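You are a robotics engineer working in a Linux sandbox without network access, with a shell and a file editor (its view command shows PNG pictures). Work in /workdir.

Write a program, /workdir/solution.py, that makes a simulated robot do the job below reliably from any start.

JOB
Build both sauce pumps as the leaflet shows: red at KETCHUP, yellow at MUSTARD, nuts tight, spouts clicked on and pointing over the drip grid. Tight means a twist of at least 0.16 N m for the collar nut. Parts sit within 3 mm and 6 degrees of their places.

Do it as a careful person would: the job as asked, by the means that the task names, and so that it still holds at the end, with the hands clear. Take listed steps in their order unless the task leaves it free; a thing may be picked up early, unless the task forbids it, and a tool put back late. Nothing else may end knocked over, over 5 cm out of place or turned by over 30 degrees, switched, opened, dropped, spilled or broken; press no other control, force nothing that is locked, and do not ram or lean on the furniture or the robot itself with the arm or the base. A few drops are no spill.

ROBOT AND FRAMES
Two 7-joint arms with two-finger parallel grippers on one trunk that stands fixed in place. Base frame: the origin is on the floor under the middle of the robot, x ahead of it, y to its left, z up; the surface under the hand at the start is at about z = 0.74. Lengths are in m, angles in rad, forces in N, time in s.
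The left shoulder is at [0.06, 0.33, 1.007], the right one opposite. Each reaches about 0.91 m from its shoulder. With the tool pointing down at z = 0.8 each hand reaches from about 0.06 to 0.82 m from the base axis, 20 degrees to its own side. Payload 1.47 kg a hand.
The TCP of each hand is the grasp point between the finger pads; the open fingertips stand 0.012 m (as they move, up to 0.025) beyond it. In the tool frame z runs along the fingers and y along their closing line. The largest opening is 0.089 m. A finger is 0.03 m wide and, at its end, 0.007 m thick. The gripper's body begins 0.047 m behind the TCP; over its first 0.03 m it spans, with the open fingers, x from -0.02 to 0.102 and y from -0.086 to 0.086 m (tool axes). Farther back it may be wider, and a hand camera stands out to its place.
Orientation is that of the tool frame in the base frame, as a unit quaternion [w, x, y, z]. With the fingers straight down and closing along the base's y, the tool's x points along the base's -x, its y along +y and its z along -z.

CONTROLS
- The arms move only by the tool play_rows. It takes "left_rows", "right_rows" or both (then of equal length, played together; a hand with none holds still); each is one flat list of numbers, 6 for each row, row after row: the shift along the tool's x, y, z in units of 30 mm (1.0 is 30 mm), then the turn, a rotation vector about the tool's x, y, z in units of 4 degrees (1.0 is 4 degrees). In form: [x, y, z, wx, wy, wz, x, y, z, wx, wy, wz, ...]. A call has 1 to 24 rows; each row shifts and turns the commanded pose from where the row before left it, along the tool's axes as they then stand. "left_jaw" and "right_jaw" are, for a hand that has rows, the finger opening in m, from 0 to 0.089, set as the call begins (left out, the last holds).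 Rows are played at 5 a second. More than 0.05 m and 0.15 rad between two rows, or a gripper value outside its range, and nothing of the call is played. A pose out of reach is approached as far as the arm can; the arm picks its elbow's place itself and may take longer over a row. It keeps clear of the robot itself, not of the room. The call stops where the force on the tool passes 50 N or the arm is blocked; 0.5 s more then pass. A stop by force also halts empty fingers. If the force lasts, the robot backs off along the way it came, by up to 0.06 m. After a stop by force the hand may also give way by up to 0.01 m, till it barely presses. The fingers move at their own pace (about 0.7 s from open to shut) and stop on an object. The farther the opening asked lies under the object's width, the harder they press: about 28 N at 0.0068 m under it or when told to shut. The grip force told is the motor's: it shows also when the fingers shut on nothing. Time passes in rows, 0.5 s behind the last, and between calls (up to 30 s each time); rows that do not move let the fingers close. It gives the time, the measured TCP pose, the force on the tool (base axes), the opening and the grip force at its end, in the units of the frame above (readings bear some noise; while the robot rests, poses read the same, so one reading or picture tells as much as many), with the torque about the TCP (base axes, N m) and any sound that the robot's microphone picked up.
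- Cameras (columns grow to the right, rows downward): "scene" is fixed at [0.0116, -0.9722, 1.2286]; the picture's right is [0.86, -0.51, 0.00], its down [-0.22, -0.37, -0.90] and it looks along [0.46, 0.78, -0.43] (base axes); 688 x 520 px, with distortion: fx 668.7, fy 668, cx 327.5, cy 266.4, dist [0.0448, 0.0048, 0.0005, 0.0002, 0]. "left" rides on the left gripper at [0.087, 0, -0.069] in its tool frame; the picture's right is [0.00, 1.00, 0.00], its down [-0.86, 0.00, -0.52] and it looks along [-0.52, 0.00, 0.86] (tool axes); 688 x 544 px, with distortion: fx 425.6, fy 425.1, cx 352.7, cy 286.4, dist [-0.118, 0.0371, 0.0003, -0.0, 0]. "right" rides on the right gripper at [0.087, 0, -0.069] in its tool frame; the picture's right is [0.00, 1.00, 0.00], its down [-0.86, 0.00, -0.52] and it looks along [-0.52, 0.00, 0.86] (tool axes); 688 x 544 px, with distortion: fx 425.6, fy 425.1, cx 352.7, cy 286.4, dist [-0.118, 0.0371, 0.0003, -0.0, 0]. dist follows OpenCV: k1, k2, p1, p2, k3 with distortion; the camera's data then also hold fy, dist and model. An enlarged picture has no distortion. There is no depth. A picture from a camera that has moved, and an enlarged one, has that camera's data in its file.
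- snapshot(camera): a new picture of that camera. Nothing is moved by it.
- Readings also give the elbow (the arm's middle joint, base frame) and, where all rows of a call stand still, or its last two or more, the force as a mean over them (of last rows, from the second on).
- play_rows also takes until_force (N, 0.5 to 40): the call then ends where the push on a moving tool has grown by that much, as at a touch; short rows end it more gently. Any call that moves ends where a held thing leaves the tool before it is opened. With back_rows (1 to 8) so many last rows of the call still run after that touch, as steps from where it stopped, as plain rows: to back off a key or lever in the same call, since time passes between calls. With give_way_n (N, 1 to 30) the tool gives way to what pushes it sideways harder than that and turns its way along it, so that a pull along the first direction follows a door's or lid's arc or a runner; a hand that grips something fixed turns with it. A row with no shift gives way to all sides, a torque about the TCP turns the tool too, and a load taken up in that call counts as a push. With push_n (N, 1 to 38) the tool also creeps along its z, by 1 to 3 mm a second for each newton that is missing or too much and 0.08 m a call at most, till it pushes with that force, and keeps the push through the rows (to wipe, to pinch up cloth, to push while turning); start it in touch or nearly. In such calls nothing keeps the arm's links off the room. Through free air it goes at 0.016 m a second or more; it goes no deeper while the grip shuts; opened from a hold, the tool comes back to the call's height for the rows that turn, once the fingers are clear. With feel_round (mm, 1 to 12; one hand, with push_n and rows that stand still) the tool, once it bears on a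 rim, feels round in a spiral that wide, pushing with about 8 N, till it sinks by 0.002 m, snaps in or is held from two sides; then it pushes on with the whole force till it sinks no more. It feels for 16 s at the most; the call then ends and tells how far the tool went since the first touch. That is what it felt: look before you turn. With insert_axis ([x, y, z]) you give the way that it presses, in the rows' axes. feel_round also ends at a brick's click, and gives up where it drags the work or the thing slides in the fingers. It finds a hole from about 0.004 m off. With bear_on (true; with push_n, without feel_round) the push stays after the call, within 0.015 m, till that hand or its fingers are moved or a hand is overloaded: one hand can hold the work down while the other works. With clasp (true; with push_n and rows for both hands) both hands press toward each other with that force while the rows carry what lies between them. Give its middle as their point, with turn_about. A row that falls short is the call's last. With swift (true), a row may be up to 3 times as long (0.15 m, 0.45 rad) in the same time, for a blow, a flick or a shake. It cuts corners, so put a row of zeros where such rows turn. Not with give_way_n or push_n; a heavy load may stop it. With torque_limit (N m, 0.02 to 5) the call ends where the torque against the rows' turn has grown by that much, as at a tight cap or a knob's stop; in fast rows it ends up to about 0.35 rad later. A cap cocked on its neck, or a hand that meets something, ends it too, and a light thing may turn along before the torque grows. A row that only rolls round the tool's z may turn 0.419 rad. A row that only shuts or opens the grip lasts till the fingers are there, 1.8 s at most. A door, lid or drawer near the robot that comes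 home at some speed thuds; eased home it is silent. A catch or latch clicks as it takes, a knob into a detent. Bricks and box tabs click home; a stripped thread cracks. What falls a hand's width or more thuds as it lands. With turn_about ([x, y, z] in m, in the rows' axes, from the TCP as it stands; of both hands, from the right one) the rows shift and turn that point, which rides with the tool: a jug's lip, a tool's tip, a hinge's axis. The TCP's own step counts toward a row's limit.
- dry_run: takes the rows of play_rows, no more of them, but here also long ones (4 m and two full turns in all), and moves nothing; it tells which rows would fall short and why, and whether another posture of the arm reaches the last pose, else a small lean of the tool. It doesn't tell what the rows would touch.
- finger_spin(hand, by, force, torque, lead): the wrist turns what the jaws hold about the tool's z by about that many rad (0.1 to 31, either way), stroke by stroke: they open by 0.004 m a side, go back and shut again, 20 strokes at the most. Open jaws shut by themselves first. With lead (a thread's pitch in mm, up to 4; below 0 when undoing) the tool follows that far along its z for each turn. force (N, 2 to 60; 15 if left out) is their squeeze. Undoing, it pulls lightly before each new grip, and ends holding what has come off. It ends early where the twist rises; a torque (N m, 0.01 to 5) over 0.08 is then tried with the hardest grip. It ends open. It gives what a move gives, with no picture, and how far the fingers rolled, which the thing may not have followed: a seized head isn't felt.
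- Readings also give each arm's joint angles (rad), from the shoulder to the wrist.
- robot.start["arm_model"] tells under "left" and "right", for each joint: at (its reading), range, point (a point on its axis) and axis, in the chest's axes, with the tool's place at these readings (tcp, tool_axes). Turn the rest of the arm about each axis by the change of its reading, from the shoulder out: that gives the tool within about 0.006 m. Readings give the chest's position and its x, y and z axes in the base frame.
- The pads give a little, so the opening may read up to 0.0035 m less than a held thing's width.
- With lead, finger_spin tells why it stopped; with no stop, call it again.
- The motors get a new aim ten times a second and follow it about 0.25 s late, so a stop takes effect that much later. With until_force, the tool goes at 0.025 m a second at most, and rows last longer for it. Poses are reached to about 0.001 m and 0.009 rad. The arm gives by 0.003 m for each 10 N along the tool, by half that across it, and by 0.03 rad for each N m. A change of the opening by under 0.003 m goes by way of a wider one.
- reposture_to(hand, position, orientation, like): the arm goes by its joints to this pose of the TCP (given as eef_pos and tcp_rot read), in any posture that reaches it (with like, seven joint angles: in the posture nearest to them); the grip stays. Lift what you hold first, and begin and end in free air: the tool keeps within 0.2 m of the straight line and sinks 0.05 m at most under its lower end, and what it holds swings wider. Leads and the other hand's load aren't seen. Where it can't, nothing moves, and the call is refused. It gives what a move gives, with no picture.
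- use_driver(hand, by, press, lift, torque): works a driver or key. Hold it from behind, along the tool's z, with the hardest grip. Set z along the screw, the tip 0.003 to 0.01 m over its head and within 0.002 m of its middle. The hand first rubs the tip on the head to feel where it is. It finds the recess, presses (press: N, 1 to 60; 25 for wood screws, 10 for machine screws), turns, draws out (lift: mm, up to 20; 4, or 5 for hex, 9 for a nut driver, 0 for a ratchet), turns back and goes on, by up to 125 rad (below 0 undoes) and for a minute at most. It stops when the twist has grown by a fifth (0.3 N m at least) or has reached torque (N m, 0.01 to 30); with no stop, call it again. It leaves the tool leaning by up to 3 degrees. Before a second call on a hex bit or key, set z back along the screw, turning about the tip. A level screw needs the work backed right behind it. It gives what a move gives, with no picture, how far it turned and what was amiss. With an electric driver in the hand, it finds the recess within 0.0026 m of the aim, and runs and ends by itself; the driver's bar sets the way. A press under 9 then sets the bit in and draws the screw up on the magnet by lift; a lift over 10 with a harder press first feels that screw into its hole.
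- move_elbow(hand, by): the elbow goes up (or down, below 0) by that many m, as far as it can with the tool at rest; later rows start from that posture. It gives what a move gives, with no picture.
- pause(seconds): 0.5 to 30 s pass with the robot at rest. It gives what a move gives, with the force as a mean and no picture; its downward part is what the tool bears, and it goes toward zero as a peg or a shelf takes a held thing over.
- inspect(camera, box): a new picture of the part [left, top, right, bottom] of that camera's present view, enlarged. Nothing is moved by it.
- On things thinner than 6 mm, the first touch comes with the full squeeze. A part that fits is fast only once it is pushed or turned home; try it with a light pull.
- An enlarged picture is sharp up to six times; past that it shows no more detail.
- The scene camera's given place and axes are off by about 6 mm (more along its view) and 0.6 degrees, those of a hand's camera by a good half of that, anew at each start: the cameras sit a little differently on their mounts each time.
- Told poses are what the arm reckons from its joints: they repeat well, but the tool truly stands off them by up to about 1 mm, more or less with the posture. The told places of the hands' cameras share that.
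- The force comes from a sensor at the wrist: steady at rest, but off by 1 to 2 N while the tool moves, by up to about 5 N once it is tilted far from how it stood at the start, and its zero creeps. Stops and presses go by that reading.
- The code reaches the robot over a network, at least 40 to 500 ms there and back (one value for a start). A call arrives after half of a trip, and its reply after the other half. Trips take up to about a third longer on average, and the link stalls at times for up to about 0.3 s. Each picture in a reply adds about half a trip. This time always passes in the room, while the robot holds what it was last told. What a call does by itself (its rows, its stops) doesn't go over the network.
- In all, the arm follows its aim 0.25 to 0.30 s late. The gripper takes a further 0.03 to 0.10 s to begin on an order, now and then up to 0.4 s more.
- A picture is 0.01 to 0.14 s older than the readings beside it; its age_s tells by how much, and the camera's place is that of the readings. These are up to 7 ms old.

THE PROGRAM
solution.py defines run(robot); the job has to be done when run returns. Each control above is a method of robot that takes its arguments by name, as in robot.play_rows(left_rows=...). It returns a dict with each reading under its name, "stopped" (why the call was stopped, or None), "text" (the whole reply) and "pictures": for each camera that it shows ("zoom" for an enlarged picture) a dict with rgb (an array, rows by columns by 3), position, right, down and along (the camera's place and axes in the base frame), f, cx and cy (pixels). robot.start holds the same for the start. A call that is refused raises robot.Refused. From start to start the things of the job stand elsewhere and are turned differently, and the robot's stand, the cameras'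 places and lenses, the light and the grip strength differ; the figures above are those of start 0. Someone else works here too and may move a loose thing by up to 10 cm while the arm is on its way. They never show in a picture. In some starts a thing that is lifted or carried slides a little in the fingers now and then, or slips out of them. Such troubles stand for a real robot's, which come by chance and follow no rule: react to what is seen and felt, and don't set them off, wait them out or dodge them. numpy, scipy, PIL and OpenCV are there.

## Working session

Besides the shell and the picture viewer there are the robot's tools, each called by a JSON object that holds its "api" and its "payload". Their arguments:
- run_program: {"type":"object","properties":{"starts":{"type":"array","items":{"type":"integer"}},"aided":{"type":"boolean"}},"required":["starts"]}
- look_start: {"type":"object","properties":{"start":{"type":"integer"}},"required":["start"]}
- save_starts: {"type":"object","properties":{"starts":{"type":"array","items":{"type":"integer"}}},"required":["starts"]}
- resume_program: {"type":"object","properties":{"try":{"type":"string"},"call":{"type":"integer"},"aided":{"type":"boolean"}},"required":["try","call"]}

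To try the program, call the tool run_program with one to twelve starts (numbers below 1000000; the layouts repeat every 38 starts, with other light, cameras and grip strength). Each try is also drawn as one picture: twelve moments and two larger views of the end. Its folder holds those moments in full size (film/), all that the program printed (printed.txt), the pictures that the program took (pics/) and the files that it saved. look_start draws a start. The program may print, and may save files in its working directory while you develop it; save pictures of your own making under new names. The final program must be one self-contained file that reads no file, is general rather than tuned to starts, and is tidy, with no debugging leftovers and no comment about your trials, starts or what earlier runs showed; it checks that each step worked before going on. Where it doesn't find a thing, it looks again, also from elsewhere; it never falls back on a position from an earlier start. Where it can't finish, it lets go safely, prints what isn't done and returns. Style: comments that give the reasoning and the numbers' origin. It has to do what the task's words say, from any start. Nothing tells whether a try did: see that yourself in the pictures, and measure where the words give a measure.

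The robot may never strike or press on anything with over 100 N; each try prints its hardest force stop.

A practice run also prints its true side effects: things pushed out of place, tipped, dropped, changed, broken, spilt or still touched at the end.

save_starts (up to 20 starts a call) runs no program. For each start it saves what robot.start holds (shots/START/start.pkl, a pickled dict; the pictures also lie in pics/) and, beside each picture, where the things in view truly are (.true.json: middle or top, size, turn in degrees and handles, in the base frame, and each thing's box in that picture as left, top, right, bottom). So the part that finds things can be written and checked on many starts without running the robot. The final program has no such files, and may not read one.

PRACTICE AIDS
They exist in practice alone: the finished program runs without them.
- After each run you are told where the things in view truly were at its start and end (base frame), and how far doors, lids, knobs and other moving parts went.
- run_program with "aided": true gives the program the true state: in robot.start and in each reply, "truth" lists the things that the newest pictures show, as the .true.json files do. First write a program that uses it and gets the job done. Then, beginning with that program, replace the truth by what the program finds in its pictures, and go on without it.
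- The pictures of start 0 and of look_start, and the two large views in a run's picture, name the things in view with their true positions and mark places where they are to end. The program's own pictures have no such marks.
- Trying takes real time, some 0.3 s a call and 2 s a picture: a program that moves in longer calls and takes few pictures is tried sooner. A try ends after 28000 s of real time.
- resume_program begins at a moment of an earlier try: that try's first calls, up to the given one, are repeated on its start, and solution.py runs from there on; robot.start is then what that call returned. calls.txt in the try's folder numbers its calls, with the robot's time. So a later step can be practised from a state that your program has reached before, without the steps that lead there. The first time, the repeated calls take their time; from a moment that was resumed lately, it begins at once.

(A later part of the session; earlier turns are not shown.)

```bash
cd /workdir && cat src/e2_fallen.py src/f_hand.py
```

```text
# ---------------------------------------------------------------- fallen parts

def all_round(kind, edges=(), flanks=(), skin=(), screens=None, colour=None):
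    """A part's shape with what shows only once it has fallen over."""
    shape = copy(SHAPES[kind])
    shape.edges, shape.flanks, shape.skin = [*shape.edges, *edges], [*shape.flanks, *flanks], [*shape.skin, *skin]
    shape.solids, shape.colour = shape.solids[:screens], colour or shape.colour
    return shape


def coils():
    """The spring's wire: seven turns of 7 mm pitch between two closed ones."""
    turns = np.linspace(0, 9, 300)
    points = (10.85 * level(2 * np.pi * turns) + np.outer(np.interp(turns, [0, 1, 8, 9], [1, 3, 52, 54]), UP)) * MM
    return np.c_[points, unit(np.gradient(points, axis=0))]


FALLEN = {
    'grid': SHAPES['grid'],
    'jar': all_round('jar', [circle(46, 0.5)], skin=[circle(46.4, 30), circle(30, 0)]),
    'lid': all_round('lid', [circle(47.4, 7), circle(42, 0.5), circle(39, 0.5), circle(16.8, 7)],
                     skin=[circle(28, 7)], screens=2, colour='steel'),
    'cylinder': all_round('cylinder', [circle(21, 93.3), circle(5.5, 0)], [drum(16, 99, 110)], [circle(15.4, 30)]),
    'ball': SHAPES['ball'],
    'spring': all_round('spring', [coils()]),
    'plunger': all_round('plunger', [circle(12, 0.3)], [drum(12, 1, 13)], [circle(12, 7)]),
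    'nut': all_round('nut', [circle(16.5, 0)], [drum(22, 1, 18)]),
    'ring': all_round('ring', [circle(6.6, 0)]),
    'spout': all_round('spout', [circle(6.3, 0)], skin=[line((20, y, 20.25), (75, y, 20.25)) for y in (-4.4, 4.4)]),
}
# Heights over the table at which a part may come to rest: on table or tray, the stand's apron,
# rims and holders, the grid, the stand's top, or a lid.
LEDGES = np.array([2, 10, 14, 26, 66, 110]) * MM


def thinned(rows, count):
    return rows[np.linspace(0, len(rows) - 1, count).astype(int)] if len(rows) else np.zeros((count, 6))


def attitudes(kind, angle):
    """The ways in which a part may lie, about that angle apart."""
    period = PERIOD.get(kind, 2 * np.pi)
    if kind in PERIOD:  # a long part lies nearly level, rolled about its length
        rolls = spread(0.5, 2 * angle) if kind == 'grid' else spread(np.pi, np.pi / 2 / int(0.45 / angle))[1:]
        leans = [(turn([0, pitch, 0]) @ turn([roll, 0, 0]), 1) for pitch in (0, -0.14, 0.14) for roll in rolls]
    else:
        most = {'ball': 0, 'spring': np.pi / 2, 'ring': np.pi / 2}.get(kind, np.pi)  # both ends of these are alike
        leans = [(turn([tilt, 0, 0]), np.sin(tilt)) for tilt in np.linspace(0, most, 2 * int(np.ceil(most / angle / 2)) + 1)]
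    return [turn(yaw * UP) @ lean for lean, share in leans
            for yaw in np.linspace(0, period, int(share * period / angle) + 1, endpoint=False)]


class Searcher:
    """Finds a part in some views, in whatever way it lies."""

    def __init__(self, bench, kind):
        self.bench, self.kind, self.shape = bench, kind, FALLEN[kind]
        self.columns = bench.columns(spare=bench.all('leaflet'))
        # What shows of the part from 500 sides, evenly spread by the golden angle.
        heights = np.linspace(-0.998, 0.998, 500)[:, None]
        self.sides = level(np.arange(500) * 2.39996) * np.sqrt(1 - heights ** 2) + heights * UP
        eyes = self.shape.middle + 0.3 * self.sides
        self.outlines = np.array([thinned(self.shape.outline(Pose(), eye), 80) for eye in eyes])
        if self.shape.colour:
            self.skins = np.array([thinned(self.shape.visible(np.concatenate(self.shape.skin), eye), 20) for eye in eyes])

    def rests(self, pose, slack):
        """Whether, within that slack, the part bears on something and sinks into nothing."""
        middle = pose @ self.shape.middle
        for other in self.bench.all(*FALLEN):
            if apart(other.middle, middle) < 0.06 and (not other.pump or other.kind == self.kind):
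                if self.shape.contains(pose.inverse() @ other.middle) or other.shape.contains(other.pose.inverse() @ middle):
                    return False
        points, floor = pose @ self.shape.cloud, self.bench.floor(pose.p)
        ground = np.where(sideways(points, self.columns) < slack, self.columns[:, 6], floor).max(1, initial=floor)
        sunk = sum(t.shape.contains(t.pose.inverse() @ points, slack).mean() for t in self.bench.all('stand', 'jar'))
        return (points[:, 2] - ground).min() < slack and points[:, 2].min() > floor - slack and sunk < 0.02

    def guesses(self, views, middle, half, fineness):
        """Poses at which the outline fits the merged views, the best first, at most half from a
        middle.  From one attitude to the next, the part's ends move by fineness."""
        shape = self.shape
        step = 0.0024 if shape.reach > 0.04 else 0.0016
        plan = Plan(views, middle - half - shape.reach, middle + half + shape.reach, step, news=True)
        cells = lattice(*[plan.low[k] + step * np.arange(plan.size[k]) for k in (0, 1)], [0]).reshape(*plan.size, 3)
        ground, within = np.zeros(plan.size), (np.abs(cells - middle) < half)[..., :2].all(2)
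        for column in self.columns:
            ground = np.maximum(ground, (column[6] - TABLE) * (sideways(cells, column[None])[..., 0] < 0))
        around = np.ones([2 * int(shape.reach / step) + 1] * 2, np.uint8)
        masks = np.array([cv2.dilate(np.uint8(np.abs(ground - z) < 0.0035), around) & within & (ground < z + 0.03 + shape.reach)
                          for z in LEDGES])
        present, found = masks.any((1, 2)), []
        for R in attitudes(self.kind, fineness / shape.reach) if present.any() else ():
            pose = Pose(-R @ shape.middle, R).at_height(TABLE - (shape.corners @ R[2]).min())
            scores = plan.score(shape, pose, LEDGES[present]) * masks[present]
            best = scores.max(0)
            found += [(best[i, j], pose.shifted(plan.point((i, j), LEDGES[present][scores[:, i, j].argmax()])))
                      for i, j in plan.peaks(best, 60 if self.kind == 'ball' else 6)]
        return [pose for _, pose in sorted(found, key=lambda f: -f[0])]

    def pictures(self, views, size, point):
        """The views with pixels of that size, their edges, and where they show the part's colour."""
        for view in (view.coarsened(min(size, self.shape.reach / 12), point) for view in views):
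            rgb = view.rgb * np.float32(view.balance)
            yield view, edge_field(rgb, view.clear > 250), self.shape.colour and np.float32(is_colour(self.shape.colour, rgb))

    def merits(self, pictures, middles, axes):
        """For many poses at once: how well the outline lies on edges, and the skin on its colour."""
        total, back = np.zeros(len(middles)), axes.transpose(0, 2, 1)
        for view, field, tint in pictures:
            side = (((view.eye - middles)[:, None] @ axes)[:, 0] @ self.sides.T).argmax(1)
            rows = self.outlines[side]
            pixels, normal = view.across(np.concatenate(
                [middles[:, None] + (rows[..., :3] - self.shape.middle) @ back, rows[..., 3:] @ back], 2).reshape(-1, 6))
            seen = cv2.remap(field, pixels.reshape(len(middles), -1, 2).astype(np.float32), None, cv2.INTER_LINEAR)
            total += (seen * doubled(normal[:, 1], normal[:, 0]).reshape(seen.shape)).sum(2).mean(1)
            if self.shape.colour:
                pixels = view.project(middles[:, None] + (self.skins[side][..., :3] - self.shape.middle) @ back)
                total += 0.5 * (cv2.remap(tint, pixels.astype(np.float32), None, cv2.INTER_LINEAR).mean(1) - 1)
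        return total / max(len(pictures), 2)

    def refine(self, views, poses):
        """Let each pose wander to a better one, and go on with the best in ever sharper pictures.
        Gives the last few as (merit, pose)."""
        chance, shape = np.random.default_rng(0), self.shape
        middles, axes = np.array([pose @ shape.middle for pose in poses]), np.array([pose.R for pose in poses])
        for step, count, tries in ((0.003, 150, 25), (0.0015, 40, 40), (0.0008, 12, 80), (0.0004, 5, 80)):
            middles, axes, pictures = middles[:count], axes[:count], list(self.pictures(views, 0.6 * step, middles[0]))
            for _ in range(4):
                noise = chance.normal(0, step, (len(middles), tries, 6)) * np.linspace(0, 1, tries)[:, None]
                noise[..., 5] *= 15 if self.kind == 'spring' else 1  # its spin shifts the coils
                spins = Rotation.from_rotvec(noise[..., 3:].reshape(-1, 3) / shape.reach * (self.kind != 'ball'))
                middles = np.repeat(middles, tries, 0) + noise[..., :3].reshape(-1, 3)
                axes = np.repeat(axes, tries, 0) @ spins.as_matrix()
                merits = self.merits(pictures, middles, axes)
                best = merits.reshape(-1, tries).argmax(1) + np.arange(0, len(merits), tries)
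                best = best[np.argsort(-merits[best])]
                middles, axes, merits = middles[best], axes[best], merits[best]
        return [(merit, Pose(middle - R @ shape.middle, R)) for merit, middle, R in zip(merits, middles, axes)]

    def best_of(self, views, poses, slack=0.004):
        """The best that comes of some poses near one place, as (merit, pose); None if nothing does.
        What fitted as well at the start is not the part that fell since."""
        poses = list(islice((pose for pose in poses if self.rests(pose, 1.5 * slack)), 150))
        if poses:
            views = self.bench.views_of(views, np.r_[(poses[0] @ self.shape.middle)[:2], (poses[0] @ self.shape.corners)[:, 2].max()])
        for merit, pose in self.refine(views, poses) if poses and views else ():
            if self.rests(pose, slack):
                middle = pose @ self.shape.middle
                before = list(self.pictures([view.earlier for view in views if view.earlier], 0.0, middle))
                return merit - max(self.merits(before, middle[None], pose.R[None])[0], 0), pose

    def perched(self, views, place, reach):
        """What comes of upright poses part-way into or onto the pumps within reach of a place."""
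        tops = {t.pump: t.pose @ (t.shape.height * UP) for t in sorted(self.bench.all(*FALLEN), key=lambda t: t.middle[2])
                if t.pump and t.kind != 'grid' and self.kind not in ('ball', 'spring', *t.pump.parts)}
        return [self.best_of(views, [Pose(top - depth * UP, turn(yaw * UP)) for depth in np.arange(0, self.shape.height, 0.005)
                                     for yaw in np.arange(0, PERIOD.get(self.kind, 0.1), 0.25)], 0.05)
                for top in tops.values() if apart(top, place) < reach]

    def suspects(self, views):
        """The four likeliest places."""
        eyes, groups = np.array([view.eye for view in views]), []
        middle, half = (eyes.min(0) + eyes.max(0)) / 2, np.ptp(eyes, axis=0) / 2 + 0.15
        for pose in self.guesses(views, middle, half, 0.012):
            group = next((g for g in groups if apart(g[0] @ self.shape.middle, pose @ self.shape.middle) < 0.03), None)
            if group:
                group.append(pose)
            elif len(groups) < 20 and self.rests(pose, 0.006) and colour_of(views, self.shape, pose, 0.25):
                groups.append([pose])
        found = [self.best_of(views, group[:30]) for group in groups] + self.perched(views, middle, half.max())
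        found = sorted((f for f in found if f and f[0] > 0.1), key=lambda f: -f[0])
        log(f'  suspects {self.kind}', *[f'{m:.2f} {((p @ self.shape.middle) * 1e3).round().tolist()}' for m, p in found[:5]])  #DBG
        for _, pose in found[:4]:
            yield pose @ self.shape.middle

    def identify(self, views, place):
        """The best fit near a place, as (merit, thing)."""
        found = [self.best_of(views, self.guesses(views, place, np.full(3, 0.04), 0.006))] + self.perched(views, place, 0.05)
        merit, pose = max(filter(None, found), key=lambda f: f[0], default=(0.0, None))
        colour = pose and colour_of(views, self.shape, pose)
        if not colour or any(twin.colour == colour for twin in self.bench.all(self.kind)):
            return 0.0, None
        return merit, Thing(self.kind, self.tidied(pose), colour if self.shape.colour == 'sauce' else None)

    def tidied(self, pose):
        """A round part spun so that its y is level, as the pinches have it; a standing one set
        plumb on what bears it."""
        middle = pose @ self.shape.middle
        if self.kind in ('spring', 'ring') and pose.R[2, 2] < 0:  # both ends are alike
            pose = pose.turned(np.pi * pose.R[:, 0], middle)
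        if Thing(self.kind, pose).fallen:
            return pose if self.kind in PERIOD else pose @ Pose(R=turn(compass(pose.R[2]) * UP))
        R = turn(pose.yaw * UP)
        pose = Pose(middle - R @ self.shape.middle, R)
        tops = np.r_[self.bench.floor(middle), self.columns[sideways(middle, self.columns) < self.shape.radius, 6]]
        return pose.at_height(max(tops[np.abs(tops - pose.p[2]) < 0.004], default=pose.p[2]))


# ---------------------------------------------------------------- the hands

# Palm, body, motor, camera, its bracket and the wrist, in the tool frame; from the task's
# figures and from pictures of one hand taken by the other.
GRIPPER = [block((-22, 22), (-53, 53), (-77, -47)), block((-34, 34), (-52, 52), (-150, -77)),
           block((-60, -28), (-22, 22), (-124, -78)), block((68, 104), (-22, 22), (-92, -47)),
           block((35, 80), (-12, 12), (-130, -80)), drum(50, -290, -150)]
UPPER_ARM, FOREARM, WRIST, WRIST_OFFSET = 0.298, 0.350, 0.2468, 0.076  # from the arm model
REACH = UPPER_ARM + FOREARM - 0.010  # a straight arm follows its rows badly
MAX_ROLL = 2.75                      # the last joint stops at 3.05 rad


def between(a, b, step=0.04):
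    """Poses along the straight way from a to b, each within one row's limit of the last."""
    spin = rotvec(b.R @ a.R.T)
    count = int(max(np.linalg.norm(b.p - a.p) / step, np.linalg.norm(spin) / 0.13)) + 1
    return [Pose(a.p + (b.p - a.p) * s, turn(spin * s) @ a.R) for s in np.arange(1, count + 1) / count]


class Hand:
    """One arm with its gripper and its camera.  pose is the measured, target the commanded one."""

    def __init__(self, robot, side):
        self.robot, self.side = robot, side
        model, chest = robot.start['arm_model'][side], np.array(robot.start['chest position'])
        self.model_joints, self.limits = np.array(model['at']), np.array(model['range'])
        self.model_pose = Pose(model['tcp'] + chest, np.array(model['tool_axes']).T)
        self.pivots, self.axes = model['point'] + chest, np.array(model['axis'])
        self.shoulder = self.pivots[0]
        self.thing = self.hold = None  # what it holds, and that thing's pose in the tool frame
        self.held_width = 0.0          # the jaws' reading on it
        self.likeness = None           # that thing's edges as they showed when it was gripped
        self.clicked = False           # whether a snap has been heard
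        self.read(robot.start)
        self.target = self.pose
        self.mount = np.zeros(6)
        self.lens = View(robot.start['pictures'][side], self.mount)
        self.camera_seat = self.pose.inverse() @ self.lens.told

    def read(self, reply):
        position, quaternion, force, moment, self.width, joints = (reply[f'{self.side}_{name}'] for name in (
            'eef_pos', 'tcp_rot', 'force', 'moment', 'gripper_width', 'joint angles'))
        self.pose = Pose(position, Rotation.from_quat(np.roll(quaternion, -1)).as_matrix())
        self.force, self.moment, self.joints = np.array(force), np.array(moment), np.array(joints)
        self.stopped = reply.get('stopped')
        self.clicked |= 'heard: snap' in reply.get('text', '')

    def call(self, control, target=None, **arguments):
        try:
            reply = getattr(self.robot, control)(**arguments)
        except self.robot.Refused as refusal:
            CALLS[0] += 1; log('REFUSED', control, refusal)  #DBG
            raise Refusal(f'the {self.side} arm refused a move: {refusal}') from refusal
        self.read(reply)
        self.target = target or self.target
        lagging = np.linalg.norm(self.pose.p - self.target.p) > 0.0025 and 'push_n' not in arguments
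        if self.stopped or lagging:
            self.target = self.pose
        trace(self, control, arguments, reply)  #DBG
        if self.has_lost_hold():
            raise Slip(f'the {self.thing} slipped out of the fingers')
        return reply

    def has_lost_hold(self):
        return self.thing and self.width < max(self.held_width / 2, self.held_width - 0.005)

    def torque_about(self, point, idle_force, idle_moment):
        """The torque about a point that has come on the tool since those readings."""
        return self.moment - idle_moment + np.cross(self.pose.p - point, self.force - idle_force)

    # What the arm can do.

    def forward(self, joints):
        """The tool's pose, and the joints' pivots and axes, at these joint angles."""
        moved, pivots, axes = Pose(), [], []
        for pivot, axis, angle in zip(self.pivots, self.axes, joints - self.model_joints):
            pivots.append(moved @ pivot)
            axes.append(moved.R @ axis)
            moved = moved @ Pose().turned(axis * angle, pivot)
        return moved @ self.model_pose, np.array(pivots), np.array(axes)

    def bearing(self, point):
        return compass(point - self.shoulder)

    def roll(self, pose):
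        """About where the last joint stands in that pose."""
        return wrap(self.bearing(pose @ (-WRIST * UP)) - pose.yaw)

    def wrist(self, pose):
        """Where the forearm ends: beside the tool's axis, on the shoulder's side."""
        point, axis = pose @ (-WRIST * UP), pose.R[:, 2]
        back = self.shoulder - point
        return point + WRIST_OFFSET * unit(back - (back @ axis) * axis)

    def stretch(self, pose):
        return np.linalg.norm(self.wrist(pose) - self.shoulder)

    def reaches(self, pose):
        ahead = pose @ (-WRIST * UP) - self.shoulder
        return (self.stretch(pose) < REACH and abs(self.roll(pose)) < MAX_ROLL
                and np.hypot(ahead[0], ahead[1]) > 0.2 and ahead[0] > 0.1)  # nearer, the elbow is fully bent

    def drawn_in(self, pose):
        """The pose, moved toward the shoulder as far as the arm's reach demands."""
        for _ in range(3):
            pose = pose.shifted(-max(self.stretch(pose) - REACH, 0) * level(self.bearing(self.wrist(pose))))
        return pose

    def posture(self, pose, like=None):
        """Joint angles for a pose, near like or else with the elbow straight up; None if there are none."""
        sense, free = self.axes[0, 2], [0, 1, 3, 4, 5, 6]
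        joints = np.array([sense * self.bearing(self.wrist(pose)), 0, 0, 2.0, 0, 1.1, sense * self.roll(pose)] if like is None else like)
        for _ in range(40):
            now, pivots, axes = self.forward(joints)
            miss = np.r_[pose.p - now.p, 0.3 * rotvec(pose.R @ now.R.T)]
            if np.linalg.norm(miss) < 2e-4:
                return joints if (np.abs(joints - self.limits.mean(1)) < np.ptp(self.limits, axis=1) / 2).all() else None
            J = np.c_[np.cross(axes, now.p - pivots), 0.3 * axes][free].T
            change = J.T @ np.linalg.solve(J @ J.T + 1e-4 * np.eye(6), miss)
            joints[free] += change / max(1.0, np.abs(change).max() / 0.4)
        return None

    def forearm(self, pose):
        """Points along the underside of the forearm, which is about 0.1 m thick."""
        wrist = self.wrist(pose)
        back, length = unit(self.shoulder - wrist), np.linalg.norm(self.shoulder - wrist)
        cosine = min((FOREARM ** 2 + length ** 2 - UPPER_ARM ** 2) / (2 * FOREARM * length), 1.0)
        side = unit(np.cross(back, UP))
        along = turn(np.arccos(cosine) * side) @ back
        belly = [0.055 * (np.sin(a) * side - np.cos(a) * UP) for a in np.linspace(-1.5, 1.5, 7)]
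        return (wrist + np.arange(-0.03, 0.25, 0.02)[:, None, None] * along + belly).reshape(-1, 3)

    # Moves.

    def follow(self, poses, jaw=None, still=1, **options):
        """Play the poses as rows, then so many rows at rest."""
        poses = poses + (poses or [self.target])[-1:] * still
        if jaw is not None:
            options[f'{self.side}_jaw'] = float(jaw)
        for first in range(0, len(poses), 24):
            batch = poses[first:first + 24]
            steps = [a.inverse() @ b for a, b in zip([self.target] + batch, batch)]
            rows = np.ravel([np.r_[s.p / 0.03, rotvec(s.R) / np.radians(4)] for s in steps])
            self.call('play_rows', batch[-1], **{f'{self.side}_rows': rows.tolist()}, **options)
            if self.stopped:
                break

    def move(self, pose, jaw=None):
        """A straight move through free air."""
        for _ in range(2):
            self.follow([self.drawn_in(p) for p in between(self.target, pose)], jaw)
            if not self.stopped:
                return
            if 'left the tool' not in self.stopped:  # that is also told of a thing merely pressed on
                break
        raise Setback(f'the {self.side} hand was stopped: {self.stopped}')

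    def lower(self, pose, force=4.0, gently=0.0):
        """Straight to that pose, or to a touch.  The force reads up to 2 N off in motion.  The arm
        stops 0.3 s late, so it covers the first stretch, gently, at only 5 mm a second."""
        start, way = self.target, unit(pose.p - self.target.p)
        slow = np.arange(0.001, min(gently, np.linalg.norm(pose.p - start.p)), 0.001)
        poses = [start] + [start.shifted(s * way) for s in slow]
        self.follow(poses[1:] + between(poses[-1], pose, 0.005), until_force=force)
        if self.stopped:
            self.target = Pose(self.pose.p, pose.R)
        return bool(self.stopped)

    def stir(self, middle):
        """Spiral inward.  That draws a loose ring round the held part to the spiral's middle,
        if the play between the two is 1 to 2.5 mm."""
        spiral = np.linspace(0.0027, 0.001, 36)[:, None] * level(np.arange(36) * np.pi / 6)
        self.follow([middle] + [middle.shifted(s) for s in spiral] + [middle], still=4)

    def aimed(self, pose):
        """The pose to ask for, so that the held part's foot comes where that pose would put it.
        The arm lands about 0.3 mm off anew with each move, but keeps a lean of up to 9 mrad."""
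        return pose.shifted((self.target.R - self.pose.R) @ self.hold.p)

    def swing(self, pose):
        """By the joints; where the arm refuses that, along the same way by rows."""
        joints = self.posture(pose)
        if joints is None:
            raise Setback(f'the {self.side} arm has no posture for its way')
        try:
            self.call('reposture_to', pose, hand=self.side, position=pose.p.tolist(), like=joints.tolist(),
                      orientation=np.roll(Rotation.from_matrix(pose.R).as_quat(), 1).tolist())
        except Refusal:
            way = [self.target] + [self.forward(q)[0] for q in np.linspace(self.joints, joints, 12)[1:-1]] + [pose]
            self.follow(sum((between(a, b) for a, b in zip(way, way[1:])), []))
        if self.stopped and 'left the tool' not in self.stopped:
            raise Setback(f'the {self.side} hand was stopped: {self.stopped}')

    def set_jaw(self, opening):
        self.follow([], opening, still=4)

    # Pictures.

    def lens_at(self, pose):
        """The camera as it would stand with the tool in that pose."""
        self.lens.told = pose @ self.camera_seat
        self.lens.remount(self.mount)
        return self.lens

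    def look(self, points=None):
        """A picture; enlarged round these points if there are any."""
        self.call('pause', seconds=0.5)  # a picture may be 0.14 s older than its camera's pose
        if points is None:
            picture = self.robot.snapshot(camera=self.side)['pictures'][self.side]
        else:
            size, pixels = np.array(self.lens.rgb.shape[1::-1]), self.lens_at(self.pose).project(points)
            low, high = np.clip([pixels.min(0), pixels.max(0)], 0, size)
            least = 0.00018 / self.lens.pixel(points.mean(0))  # finer pixels show more than the shapes know
            half = size / 2 * np.clip(((high - low) / size).max(), min(least, 1), 1)
            middle = np.clip((low + high) / 2, half, size - half)
            box = [int(round(b)) for b in np.r_[middle - half, middle + half]]
            picture = self.robot.inspect(camera=self.side, box=box)['pictures']['zoom']
        view = View(picture, self.mount)
        view.cover(finger_solids(self.width), self.pose)
        CALLS[0] += 1; keep(self, view, picture); self.call('pause', seconds=0.5) if TRUTH and points is not None else 0  #DBG
        return view
```

```bash
cd /workdir && cat src/g_planner.py
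```

```text
# ---------------------------------------------------------------- choosing grips

# tips: the fingertips' heights over the part's foot; width: what the jaws read on it;
# openings: to get round it; shifts: how far off the pads' middle it may sit, the last being
# how far a leaning hand takes it toward the fingers' low corner; lean: the most it may be
# inserted with; headings, offsets: the hand's turn on it, and its axis along the closing line.
# Of each choice the first is the safest.
Grip = namedtuple('Grip', 'tips width openings shifts lean headings offsets', defaults=((0, 7, 11), 0.6, (0.0,), (0,)))
GRIPS = {
    'grid': Grip((9,), 32, (35,), (0, 5), 0.45, (np.pi / 2,)),       # by its three middle slats
    'jar': Grip((78,), 5.7, (30, 18), (0, 4), 0.3, (0.0,), (-43.7, 43.7)),  # by its wall: it is wider than the jaws
    'lid': Grip((12,), 46, (58, 52)),                                # by its neck
    'cylinder': Grip((99.5,), 32, (44, 38)),                         # above its flange
    'ball': Grip((2,), 16, (28, 21), (0, 7, 12)),
    'spring': Grip((35,), 22.5, (34, 29)),
    'plunger': Grip((80,), 12, (28, 20)),
    'nut': Grip((3,), 43.5, (56, 49)),
    'ring': Grip((2,), 22, (34, 27)),
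    'spout': Grip((6, 15), 34, (46, 40), (0, 6), 0.45,               # with its tube between the fingers
                  (0.0, np.pi, -0.45, 0.45, np.pi - 0.45, np.pi + 0.45)),
}
TILTS = (0.0, 0.15, -0.15, 0.3, -0.3, 0.45, -0.45, 0.6, -0.6, 0.75, 0.9)
BODY = np.concatenate([solid.cloud() for solid in GRIPPER])
# Where a fallen part can be pinched: a frame across whose z the fingers close, and the width.
CROSSWISE = turn([0, np.pi / 2, 0])
BARRELS = {
    'lid': [(Pose(), 84), (Pose(0.016 * UP), 46)],
    'cylinder': [(Pose(z * UP), 31) for z in (0.062, 0.04)],
    'spring': [(Pose(z * UP), 22.5) for z in (0.03, 0.042)],
    'plunger': [(Pose(z * UP), 12) for z in (0.062, 0.04, 0.08)],
    'nut': [(Pose(0.0095 * UP), 43.5), (Pose(0.0095 * UP, CROSSWISE), 19)],
    'ring': [(Pose(0.007 * UP), 22), (Pose(0.007 * UP, CROSSWISE), 14)],
    'spout': [(Pose(0.015 * UP), 34), (Pose([0.04, 0, 0.02025], CROSSWISE), 9.3), (Pose(0.015 * UP, CROSSWISE), 30)],
}
# A part that is let go at this lean drops onto its foot: half of the angle at which it would
# topple, and more for the lid, which is a disc.
RIGHTING = {'grid': 0.0, 'jar': 0.3, 'lid': 1.3, 'cylinder': 0.12, 'spring': 0.18, 'plunger': 0.12,
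            'nut': 0.6, 'ring': 0.5, 'spout': 0.42}
BACK_OFF = Pose(-0.05 * UP)  # along the tool, till the fingers are clear of such a part

# A place is a part's pose with how far the hand must rise straight up from it.  A route takes
# a part between two places in one grasp (the tool's pose in the part's frame), spun at each.
Place = namedtuple('Place', 'pose rise', defaults=(0.04,))
Route = namedtuple('Route', 'cost hand grasp opening first_spin last_spin')
Rescue = namedtuple('Rescue', 'hand grasp width opening release')


def spun(angle):
    return Pose(R=turn(angle * UP))


def grasps(kind, tilt):
    """The ways to hold an upright part at this tilt, as (cost, grasp, opening)."""
    grip = GRIPS[kind]
    shifts = [-np.sign(tilt) * grip.shifts[-1]] if tilt else sorted({k * s for s in grip.shifts for k in (-1, 1)})
    for tips, shift, heading, offset, opening in product(grip.tips, shifts, grip.headings, grip.offsets, grip.openings):
        height = tips + (15 + shift * np.sign(tilt)) * abs(np.sin(tilt))  # the finger is 30 mm wide
        R = aim(heading, tilt)
        grasp = Pose(height * MM * UP - R @ [shift * MM, offset * MM, fingertip(grip.width * MM)], R)
        cost = (abs(tilt) + 2 * tilt ** 2 + (0.3 if tilt else 0.05 * abs(shift)) + 0.4 * abs(np.sin(2 * heading))
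                + 0.7 * grip.openings.index(opening) + 0.3 * grip.tips.index(tips))
        yield cost, grasp, opening * MM


def pinches(kind):
    """The ways to hold a part that lies anyhow, as (cost, grasp, width, opening)."""
    grip, spins = GRIPS[kind], np.arange(24) * np.pi / 12
    for tilt in TILTS if kind in ('grid', 'jar', 'lid') else ():
        for cost, grasp, opening in grasps(kind, tilt):
            for spin in spins[::12] if kind == 'grid' else spins:
                yield 0.3 * cost, spun(spin) @ grasp, grip.width * MM, opening
    for rank, (barrel, width) in enumerate(BARRELS.get(kind, ())):
        width, cloud = width * MM, np.r_[SHAPES[kind].cloud, np.concatenate(FALLEN[kind].edges)[:, :3]]
        for spin, pitch, shift, depth in product(spins, spins, (0, -0.006, 0.006, -0.011, 0.011), (0.01, 0.004)):
            R = aim(spin, pitch)
            grasp = barrel @ Pose(-R @ [shift, 0, fingertip(width) - depth], R)
            x, y, z = (grasp.inverse() @ cloud).T  # wider sections must stay clear of the fingers
            if not ((np.abs(x) < 0.0165) & (np.abs(y) > width / 2 + 0.001) & (z < fingertip(width) + 0.001)).any():
                for cost, play in ((0, 0.016), (0.5, 0.008)):
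                    yield 0.3 * rank + cost + 30 * (abs(shift) + 0.01 - depth), grasp, width, min(width + play, 0.089)


def tilt_of(tool):
    return np.arccos(np.clip(-tool.R[2, 2], -1, 1))


def releases(kind, grasp):
    """Poses over the origin in which to let a part go, with their costs.  Best is upright, or
    leaning so that the tool stands steeper.  Else on its side or its head, for another grip."""
    shape, away = SHAPES[kind], unit(grasp.R[:, 2] * [1, 1, 0])
    options = [(share * RIGHTING[kind], 0.0, 0.6 * share ** 2) for share in (0, 0.5, 1)] + [(np.pi, 0.0, 9.0)]
    options += [(RIGHTING[kind], 0.012, 1.0)] if kind == 'lid' else [(np.pi / 2, 0.0, 4.0)]  # on edge, the lid would roll
    for lean, drop, cost in options:
        pose = Pose().turned(lean * np.cross(UP, away), shape.radius * away)
        pose = pose.shifted((drop - (pose @ shape.corners)[:, 2].min()) * UP)
        yield cost + (30 * pose.p[2] if cost == 4.0 else 0), pose


class Planner:
    """Finds poses in which an arm reaches and touches nothing.  Things count as upright
    columns, so where the hand has room it also has room to come straight down."""

    def __init__(self, bench, hands, margin=0.0025):
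        self.bench, self.hands, self.margin = bench, hands, margin

    def room(self, hand, opening, part=None, place=None):
        """Gives a function: how near the hand, and what it holds, comes to anything in a pose.
        Working at a thing, the fingers are meant to be near that and the stack that bears it."""
        things = self.bench.things
        tips = [solid.cloud() for solid in finger_solids(opening)]
        at = part and Thing(part.kind, place)
        if at:
            things = [t for t in things if t is not part] + [at]
            near = [t for t in things if t.kind in GRIPS and apart(t.pose.p, at.pose.p) < 0.012]
            tips += [solid.cloud() for solid in finger_solids(opening - 0.012)[::4]]  # they must shut on nothing else
        else:
            near = []
            tips += [hand.hold @ hand.thing.shape.cloud] if hand.thing else []
        tips, table = np.concatenate(tips), [[0, 0, 0, 9, 9, 0, TABLE]]
        columns = np.concatenate([table] + [t.columns() for t in things])
        others = np.concatenate([table] + [t.columns() for t in things if t not in near])
        if at:  # the fingertips may come close to what it rests on
            others = others[others[:, 6] > (place @ at.shape.corners)[:, 2].min() + 0.0022]

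        def measure(pose):
            fingers = gap(pose @ tips, others)
            return fingers and min(fingers, gap(pose @ BODY, columns), gap(hand.forearm(pose), columns))
        return measure

    def best_spin(self, hand, thing, place, grasp, opening, limit=np.inf):
        """The cheapest turn of a grasp about the part's axis, as (cost, spin)."""
        options = []
        for spin in np.arange(0, 2 * np.pi - 0.01, PERIOD.get(thing.kind, np.pi / 12)):
            pose = place.pose @ spun(spin) @ grasp
            top = pose.shifted(place.rise * UP)
            if hand.reaches(pose) and hand.reaches(top):
                stretch = max(hand.stretch(pose), hand.stretch(top))
                options.append((0.1 * abs(hand.roll(pose)) + 15 * max(stretch - 0.59, 0), spin, pose))
        best, room = (limit, None), None
        for cost, spin, pose in sorted(options, key=lambda o: o[0]):
            if cost >= best[0]:
                break
            room = room or self.room(hand, opening, thing, place.pose)
            free = room(pose)
            cost += 3 * max(1 - free / 0.012, 0) ** 2
            if free > self.margin and cost < best[0] and hand.posture(pose) is not None:
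                best = cost, spin
        return best

    def route(self, thing, start, end, lean=1.0, hands=None):
        """The cheapest route between two places (or from one, with end None); None if none is."""
        ways = [(*way, hand) for tilt in TILTS if abs(tilt) <= lean for way in grasps(thing.kind, tilt)
                for hand in hands or self.hands]
        best = None
        for cost, grasp, opening, hand in sorted(ways, key=lambda w: w[0]):
            limit, spins = best.cost if best else np.inf, []
            for place in (start, end):
                more, spin = self.best_spin(hand, thing, place, grasp, opening, limit - cost) if place else (0, 0)
                cost, spins = cost + more, spins + [spin]
                if spin is None:
                    break
            else:
                best = Route(cost, hand, grasp, opening, *spins)
        return best

    def admits(self, hand, thing, pose, grasp, opening, margin):
        """Whether the hand can come along its axis onto a part in that pose."""
        way = [pose @ grasp @ Pose(share * BACK_OFF.p) for share in (0, 0.5, 1)]
        return (all(map(hand.reaches, way)) and min(map(self.room(hand, opening, thing, pose), way)) > margin
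                and all(hand.posture(tool) is not None for tool in way[::2]))

    def rescue(self, thing):
        """The cheapest way to take a fallen part and let it go at a free spot; None if none is."""
        def clears(tool, opening, floor):
            fingers = np.concatenate([solid.corners() for solid in finger_solids(opening)])
            return tilt_of(tool) < 1.35 and (tool @ fingers)[:, 2].min() > floor + 0.001 and (tool @ BODY)[:, 2].min() > floor + 0.008

        floor, options = (thing.pose @ thing.shape.corners)[:, 2].min(), []
        for cost, grasp, width, opening in pinches(thing.kind):
            tool = thing.pose @ grasp
            if tilt_of(tool) < 1.35 and abs(tool.R[2, 1]) < 0.6 and clears(tool, opening, floor):
                cost += tilt_of(tool) ** 2 + 2 * abs(tool.R[2, 1])
                ends = [(cost + more + 0.7 * tilt_of(pose @ grasp) ** 2, grasp, width, opening, pose)
                        for more, pose in releases(thing.kind, grasp) if clears(pose @ grasp, opening, 0)]
                options += sorted(ends, key=lambda o: o[0])[:2]
        spots = list(islice(self.spots(thing, thing.pose.p, yaws=np.arange(12) * np.pi / 6), 240))
        columns, failures = self.bench.columns(spare=[thing]), Counter()
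        for cost, grasp, width, opening, release in sorted(options, key=lambda o: o[0]):
            for hand in sorted(self.hands, key=lambda h: apart(h.shoulder, thing.pose.p)):
                manner = hand, round(tilt_of(release @ grasp), 1), round(release.R[2, 2], 1)  # like ways fail alike
                if failures[manner] < 3 and self.admits(hand, thing, thing.pose, grasp, opening, self.margin):
                    for pose in (spot.pose @ release for spot in spots):
                        if (abs(hand.roll(pose @ grasp)) < 1.2 and sideways(pose @ thing.shape.cloud, columns).min() > 0.008
                                and self.admits(hand, thing, pose, grasp, opening, 0.007)):
                            log(f'  rescue {thing} cost {cost:.2f} {hand.side} w{width * 1e3:.0f}/{opening * 1e3:.0f} tool', thing.pose @ grasp, '->', pose @ grasp, 'part', pose)  #DBG
                            return Rescue(hand, grasp, width, opening, pose)
                    failures[manner] += 1

    def can_take(self, thing):
        return self.rescue(thing) if thing.fallen else self.route(thing, Place(thing.pose), None)

    def blocker(self, thing):
        """The loose neighbour without which a hand could get at the part, if there is one."""
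        loose = [t for t in self.bench.all(*GRIPS) if not t.pump and not t.fallen and t is not thing]
        for other in sorted(loose, key=lambda t: apart(t.pose.p, thing.pose.p))[:4]:
            without = Planner(Bench(t for t in self.bench.things if t is not other), self.hands)
            if without.can_take(thing) and self.can_take(other):
                return other

    def spots(self, thing, toward, yaws=None):
        """Free places to set a thing down, the handiest first.  All that lies between the
        things on the table is table too."""
        feet = [t.pose @ t.shape.corners for t in self.bench.all('tray', 'stand')] + [[t.pose.p] for t in self.bench.things]
        hull = cv2.convexHull(np.concatenate(feet)[:, :2].astype(np.float32))
        points = lattice(np.arange(0.25, 0.85, 0.02), np.arange(-0.6, 0.6, 0.02), [TABLE])
        points = points[[cv2.pointPolygonTest(hull, tuple(p[:2]), True) > thing.shape.radius + 0.015 for p in points]]
        columns = self.bench.columns(spare=[thing])
        free = sideways(points, columns) - thing.shape.radius
        elbow_room = free[:, columns[:, 6] > TABLE + 0.03].min(1, initial=0.08)
        cost = apart(points, thing.pose.p) + apart(points, toward) - 4 * elbow_room - 4 * free.min(1, initial=0.025)
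        chosen = []
        for i in np.argsort(cost):
            if free[i].min() > 0.01 and all(apart(points[i], other) > 0.05 for other in chosen):
                chosen.append(points[i])
                for yaw in np.arange(0, PERIOD.get(thing.kind, 0.1), np.pi / 4) if yaws is None else yaws:
                    pose = Pose(points[i]).at_height(self.bench.floor(points[i])) @ spun(yaw)
                    if sideways(pose @ thing.shape.cloud, columns).min() > 0.008:
                        yield Place(pose)

    def relay(self, thing, end, later):
        """A spot and the route to it, from where the planner later can take the part to its end."""
        best = None
        for count, spot in enumerate(self.spots(thing, end.pose.p) if self.can_take(thing) else ()):
            first = self.route(thing, Place(thing.pose), spot)
            second = first and later.route(thing, spot, end, GRIPS[thing.kind].lean)
            if second and (not best or first.cost + second.cost < best[0]):
                best = first.cost + second.cost, spot, first
            if count > (8 if best else 40):
                break
        return best
```

```bash
cd /workdir && cat src/h_work.py
```

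```text
# ---------------------------------------------------------------- getting about and looking

class Worker:
    """Moves the hands over the bench, and keeps what is known of the bench up to date."""

    def __init__(self, robot):
        self.hands = [Hand(robot, 'right'), Hand(robot, 'left')]
        self.bench = Bench()
        self.planner = Planner(self.bench, self.hands)
        self.close_planner = Planner(self.bench, self.hands, 0.0)  # the last resort; the force guard makes it safe
        self.parked = []
        self.first_views = []
        self.misses = []  # where the fingers did not find what the pictures showed

    def park(self, hand):
        """High up at its own side, out of the other arm's way."""
        if hand not in self.parked:
            side = np.sign(hand.shoulder[1])
            self.travel(hand, Pose([0.27, 0.58 * side, 1.13], aim(0.9 * side)))
            self.parked.append(hand)

    def go(self, hand, goal, jaw=None):
        """To a pose in free air, once the other hand is out of the way."""
        for other in self.hands:
            if other is not hand:
                self.park(other)
        self.parked = [other for other in self.parked if other is not hand]
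        self.travel(hand, goal, jaw)

    def travel(self, hand, goal, jaw=None):
        """Straight if the way is short and clear; else over everything by the joints, and down.
        A part is carried in short legs, each no higher than it has to be."""
        room, way = self.planner.room(hand, max(hand.width, jaw or 0)), between(hand.target, goal, 0.015)
        short = apart(hand.pose.p, goal.p) < 0.15 and abs(hand.roll(goal) - hand.roll(hand.pose)) < 0.7
        if not short or min(map(room, way)) < min(room(hand.pose), room(goal), 0.015) - 0.002:
            last = hand.posture(hand.drawn_in(goal))
            if hand.thing and last is not None:
                for joints in np.linspace(hand.joints, last, 2 + int(apart(hand.pose.p, goal.p) / 0.15))[1:-1]:
                    self.hop(hand, hand.forward(joints)[0].at_height(hand.target.p[2]), room)
            self.hop(hand, goal, room)
        if np.linalg.norm(hand.target.p - goal.p) > 1e-4 or short or jaw:
            hand.move(goal, jaw)

    def hop(self, hand, goal, room):
        """Up to the lowest height from which the swing to over the goal is clear, and across.
        The joints don't keep quite in step, so a wide swing may sag, by 0.05 m at the most."""
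        shares = np.linspace(0, 1, 25)
        for z in np.arange(min(hand.pose.p[2], goal.p[2]), 1.3, 0.015):
            start, end = (hand.drawn_in(p.at_height(max(z, p.p[2]))) for p in (hand.target, goal))
            first, last = hand.posture(start, hand.joints), hand.posture(end)
            if last is None:
                continue
            first = hand.joints if first is None else first
            sags = min(0.02 * np.abs(last - first)[:6].max(), 0.05) * np.sqrt(np.abs(np.sin(np.pi * shares)))
            if all(room(hand.forward(first + share * (last - first))[0].shifted(-sag * UP)) > 0.028 for share, sag in zip(shares, sags)):
                if start.p[2] > hand.pose.p[2] + 0.002:
                    hand.move(start)
                return hand.swing(end)
        raise Setback(f'the {hand.side} hand finds no clear way')

    def overlook(self, hand, eye, tilt=CAMERA_TILT, points=None):
        """A picture from about there, in a list that is empty if the camera can't get there."""
        room = self.planner.room(hand, hand.width)
        for z in np.arange(eye[2], 1.3, 0.04):
            for lean in (tilt, 0.35, 0.15):  # near the shoulder the wrist needs the room
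                R = aim(hand.bearing(eye), lean)
                pose = hand.drawn_in(Pose(np.r_[eye[:2], z] - R @ CAMERA, R)).shifted(-0.001 * level(hand.bearing(eye)))
                if hand.reaches(pose) and room(pose) > 0.028:
                    self.go(hand, pose)
                    return [hand.look(points)]
        return []

    def survey(self, hand, height=0.45, rows=3):
        """Overlapping pictures of the hand's half of the table.  From 0.45 m the fingers
        clear everything, the leaflet included, and every spot shows in two or more."""
        ys = (-0.62, -0.14) if hand.side == 'right' else (0.5, 0.06)
        xs, views = np.linspace(0.36, 0.76, rows), []
        if hand.width < 0.08:
            self.go(hand, hand.target, 0.089)  # open fingers hide the least
        for column, y in enumerate(np.linspace(*ys, rows)):
            for x in xs[::-1] if column % 2 else xs:
                views += self.overlook(hand, np.array([x, y, TABLE + height]))
        return views

    def look_round(self, place, half=None):
        """Pictures of a place from four sides, enlarged to half on either side of it if given."""
        hand = min(self.hands, key=lambda h: apart(h.shoulder, place) + 0.1 * (h in self.parked))
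        ahead, views = level(hand.bearing(place)), []
        points = half and place + lattice([-half, half], [-half, half], [0])
        for along, across in ((1, 1), (1, -1), (-1, -1), (-1, 1)):
            eye = place + 0.075 * along * ahead + 0.085 * across * np.cross(UP, ahead) + 0.26 * UP
            views += self.overlook(hand, eye, 0.4 - 0.28 * along, points)  # the place shows above the fingers
        return views

    def calibrate(self, hand, views):
        """Look down on the nearest jar from four sides, by rolling the wrist."""
        for jar in sorted(sight_jars(views), key=lambda pose: apart(pose.p, hand.shoulder))[:2]:
            bearing, top, near = hand.bearing(jar.p), jar.p + SHAPES['jar'].height * UP, []
            for tilt in np.arange(0, 0.7, 0.05):
                lean = turn(tilt * np.cross(level(bearing), UP))
                poses = [Pose(top + 0.1 * lean @ UP, lean @ aim(bearing + k * np.pi / 4)) for k in (-3, -1, 1, 3)]
                if hand.stretch(poses[0]) < REACH - 0.008:
                    break
            above = poses[0].shifted(0.12 * UP - 0.06 * level(bearing))
            self.go(hand, above)
            for pose in poses:
                hand.move(pose)
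                near.append(hand.look())
            hand.move(Pose(above.p, hand.pose.R))
            around = np.concatenate([view.colours(jar @ SHAPES['jar'].visible(circle(58, 0), view.eye - jar.p)[:, :3])
                                     for view in near])
            jar = jar.at_height(TRAY_FLOOR if is_colour('teal', around).sum() > is_colour('pale', around).sum() else TABLE)
            far = [view for view in views if len(view.colours(top[None])) and apart(view.eye, top) < 0.3]
            mount, quality = calibrate(near, far, jar)
            log('calibrated', hand.side, jar, (mount * 1e3).round(2), round(quality, 2))  #DBG
            if quality > 0.8:
                hand.mount = mount
                for view in views:
                    view.remount(mount)
                return True
        return False

    def take_stock(self):
        """Survey the table with both hands, calibrate their cameras and find all things."""
        views = []
        for hand in self.hands:
            for _ in range(3):
                own = self.survey(hand)
                self.bench.things = list(filter(None, [find_leaflet(views + own)]))
                if self.calibrate(hand, own):
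                    break
            else:
                raise Setback(f'the {hand.side} camera could not be calibrated on a jar')
            views += own
        self.bench.things = list(filter(None, [find_leaflet(views)]))
        self.recognise(views, LARGE)
        self.recognise(views, WANTED, CLEAR)
        self.find(views)
        self.first_views = views

    def recognise(self, views, kinds, least=0.45, extra=0):
        """Add the missing things of these kinds that the views show upright, and give them."""
        eyes, added = np.array([view.eye for view in views]), []
        corners = eyes.min(0) - 0.2, eyes.max(0) + 0.2
        coarse, fine = Plan(views, *corners, 0.0024), Plan(views, *corners, 0.0012)
        for kind in kinds:
            count = WANTED.get(kind, 2) - len(self.bench.all(kind))
            if count > 0:
                added += self.bench.detect(coarse if kind in LARGE else fine, kind, count + extra, least)
        for thing in added: log('found', thing, thing.pose, versus(thing))  #DBG
        return added

    def review(self, views):
        """Follow what has been nudged, and forget the parts that no longer stand where they did."""
        for thing in [t for t in self.bench.all('tray', *FALLEN) if not t.pump]:
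            if not thing.fallen and (pose := self.bench.refit(views, thing)):
                thing.pose = pose
            else:
                self.bench.things.remove(thing)
        self.recognise(views, ['tray'])
        if not any(self.bench.refit(views, stand) for stand in self.bench.all('stand')):
            known, self.bench.things = self.bench.things, self.bench.all('leaflet')
            found, self.bench.things = self.recognise(views, ['stand']), known
            if not self.bench.all('stand'):
                self.bench.things += found
            elif found:
                self.shift_stand(found[0].pose)

    @property
    def stand(self):
        return self.bench.all('stand')[0]

    def shift_stand(self, pose):
        """The stand stands loose, and all that is built goes where it goes."""
        change = pose @ self.stand.pose.inverse()
        for thing in [self.stand] + [t for t in self.bench.things if t.pump]:
            thing.pose = change @ thing.pose

    def examine(self, kind, places):
        """Look closely for a part at these places; add the best find, and tell whether there is one.
        Parts earn merits of 0.35 to 0.8, the large ones more; look-alikes seldom over 0.4."""
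        searcher, best = Searcher(self.bench, kind), (0.43 if kind in ('grid', 'jar', 'lid') else 0.28, None)
        for place in places:
            views = self.look_round(place, SHAPES[kind].reach + 0.03)
            for view in views: SHOTS[[s['call'] for s in SHOTS].index(view.number)].update(what='examine', kind=kind, place=place, truth=list(TRUTH))  #DBG
            note(); checkpoint(self)  #DBG
            merit, thing = searcher.identify(views, place)
            log(f'  examined {kind} c{CALLS[0]} {merit:.2f}', *((thing, thing.pose, f'{thing.pose.R[2, 2]:.2f}', versus(thing)) if thing else ()))  #DBG
            if thing:
                merit -= 0.1 * sum(apart(thing.middle, miss) < 0.02 for miss in self.misses)
                best = max(best, (merit, thing), key=lambda found: found[0])
            if best[0] > 0.5:
                break
        self.bench.things += filter(None, best[1:])
        return best[1] is not None

    def find(self, views):
        """Examine the places where the views may show a missing part."""
        for kind in FALLEN if views else ():
            while kind in self.bench.missing():
                standing = self.recognise(views, [kind], extra=2)
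                self.bench.things = [t for t in self.bench.things if t not in standing]
                if not self.examine(kind, chain((t.middle for t in standing), Searcher(self.bench, kind).suspects(views))):
                    break

    def search(self, near=None):
        """Look for what is missing: for news since the first survey, then round where it was
        last and round the stand, then everywhere from lower down."""
        views = sum((self.survey(hand) for hand in sorted(self.hands, key=self.parked.count)), [])
        for view in views:
            view.earlier = next((old for old in self.first_views if np.linalg.norm(old.eye - view.eye) < 0.004), None)
        log('SEARCH', [v.number for v in views], sum(v.earlier is not None for v in views)); checkpoint(self)  #DBG
        self.review(views)
        self.find(views)
        for place in [t.middle for t in self.bench.all('stand')] + ([] if near is None else [np.r_[near[:2], TABLE + 0.03]]):
            if self.bench.missing():
                self.find(self.look_round(place))
        for hand in self.hands:
            if self.bench.missing():
                self.find(self.survey(hand, 0.3, 4))

    def vantage(self, hand, R, focus, shape, pose):
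        """A pose, with the axes R if it can be, from which most of a shape shows, from near by."""
        room, options = self.planner.room(hand, hand.width), []
        screens = finger_solids(hand.width)
        if hand.thing:
            screens += [Solid(hand.hold @ s.pose, s.half + 0.002, s.is_round) for s in hand.thing.shape.solids]
        whole = sum(map(len, shape.edges)) or 80
        for handicap, axes in ((0.0, R), (0.25, aim(hand.bearing(focus), 0.4))):
            for ahead, aside, distance in lattice([0.0, 0.02, 0.045], [0, -0.03, 0.03], [0.07, 0.1, 0.13, 0.17, 0.22]):
                tool = Pose(focus - axes @ [ahead, aside, distance], axes)
                if hand.reaches(tool) and room(tool) > 0.015:
                    lens = hand.lens_at(tool)
                    points = shape.outline(pose, lens.eye)[:, :3]
                    pixels = lens.project(points)
                    shown = ((pixels > 15) & (pixels < np.array(lens.rgb.shape[1::-1]) - 15)).all(1)
                    for screen in screens:
                        shown &= ~screen.hides(tool.inverse() @ points, CAMERA)
                    options.append((shown.sum() / whole - 1.5 * distance - 5 * abs(aside) - handicap, tool))
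        if not options:
            raise Setback(f'the {hand.side} hand has no room to look')
        return max(options, key=lambda option: option[0])[1]

    def measure(self, hand, thing, R, focus=None, leeway=None):
        """Look at a thing from close by and update its pose.  Tells whether it was there."""
        focus = thing.pose @ (thing.shape.height * UP) if focus is None else focus
        shape = self.bench.as_seen(thing, focus)
        self.go(hand, self.vantage(hand, R, focus, shape, thing.pose))
        outline = shape.outline(thing.pose, hand.lens_at(hand.pose).eye)[:, :3]
        view = hand.look((outline[:, None] + lattice([-0.01, 0.01], [-0.01, 0.01], [0])).reshape(-1, 3))
        if hand.thing:
            view.cover(hand.thing.shape.solids, hand.pose @ hand.hold, 0.004)
        pose = thing.pose
        # Round parts are searched finely throughout: their rims lie close enough to be mixed up.
        for half, step in ((0.0075, 0.0015), (0.0016, 0.0004)) if thing.kind in PERIOD else ((0.0075, 0.0003),):
            yaws = spread(half / 0.08, step / 0.08) if thing.kind in PERIOD else [0.0]
            shifts = lattice(spread(half, step), spread(half, step), [0])
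            pose = scan([view], shape, [pose.turned(yaw * UP, focus) for yaw in yaws], shifts, step)
        leeway = leeway or [0.01, 0.01, 0, 0, 0, 0.1 * (thing.kind in PERIOD)]
        pose, (share,) = fit([view], shape, right_slat([view], pose) if thing.kind == 'grid' else pose, leeway, Pose(focus))
        colour = colour_of([view], shape, pose, 0.3)
        log(f'  measure {thing} c{view.number} share {share:.2f} {colour}', pose, 'moved', ((pose.p - thing.pose.p) * 1e3).round(1), versus(thing, pose)); note(kind=thing.kind, pose=pose, before=thing.pose, what='measure', share=share)  #DBG
        if LENIENT and (off := truth_off(thing, thing.pose)) is not None and np.linalg.norm(off[:2]) < 0.008 and abs(off[2]) < 0.003 and (share < 0.45 or not colour or np.linalg.norm(truth_off(thing, pose)[:2]) > 0.0028):  #DBG
            log('  LENIENT', off * 1e3); thing.pose = thing.pose.shifted(off * [1, 1, 0] + [-0.0004, 0.0008, 0]); return True  #DBG
        if share < 0.45 or not colour or thing.colour not in (None, colour):
            return False
        thing.pose = pose
        return True

    def find_held(self, hand, shape):
        """A picture of the held part, the pose in which a shape fits it there, and how well.
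        On the pads the part can slide and pitch, but hardly move otherwise."""
        before, kind = hand.pose @ hand.hold, hand.thing.kind
        view = hand.look(np.concatenate([before @ solid.corners(0.008) for solid in hand.thing.shape.solids]))
        pivot, pose = hand.pose @ Pose((fingertip(hand.width) - 0.005) * UP), before
        for half, step in ((0.01, 0.001), (0.0012, 0.0003)):
            pitches = spread(half * 20, step * 20)
            shifts = lattice(spread(half, step), [0], spread(half, step)) @ pivot.R.T
            pose = scan([view], shape, [pose.turned(a * pivot.R[:, 1], pivot.p) for a in pitches], shifts, step)
        leeway = [0.005, 0.0005, 0.005, 0.01, 0.05, 0.02 * (kind in PERIOD)]
        kept, slid = (fit([view], shape, start, leeway, pivot) for start in (before, pose))
        pose, (share,) = slid if slid[1] > kept[1] + 0.1 else kept
        change = hand.pose.inverse() @ pose @ hand.hold.inverse()  #DBG
        log(f'  held {hand.thing} c{view.number} share {kept[1][0]:.2f}/{slid[1][0]:.2f} foot', (((hand.pose.inverse() @ pose).p - hand.hold.p) * 1e3).round(1), 'grip', ((change @ (hand.pose.inverse() @ pivot.p) - hand.pose.inverse() @ pivot.p) * 1e3).round(1), 'turn', np.degrees(rotvec(change.R)).round(1), 'fit', versus(hand.thing, pose), 'dead', versus(hand.thing, hand.pose @ hand.hold)); note(kind=hand.thing.kind, pose=pose, before=hand.pose @ hand.hold, what='ref' if shape is hand.thing.shape else 'gauge', share=share)  #DBG
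        return view, pose, share

    def memorise(self, hand):
        """Note how the part looks in the fingers while its pose is still known.  The ball's
        mirror images and the spring's like coils would mislead, and their seats forgive a slide."""
        hand.likeness = None
        if hand.thing.kind not in ('ball', 'spring'):
            view, pose, share = self.find_held(hand, hand.thing.shape)
            if share > 0.4:
                hand.likeness = Likeness(view, hand.thing.shape, pose, hand.pose @ hand.hold)

    def gauge(self, hand):
        """Follow a slide in the fingers, and tell of it.  Under 1.5 mm the grip is the surer."""
        if hand.likeness and len(hand.likeness.rows) > 20:
            _, pose, share = self.find_held(hand, hand.likeness)
            hold, corners = hand.pose.inverse() @ pose, hand.thing.shape.corners
            if share > 0.45 and np.abs(hold @ corners - hand.hold @ corners).max() > 0.0015:
                hand.hold = hold
                return True
        return False
```

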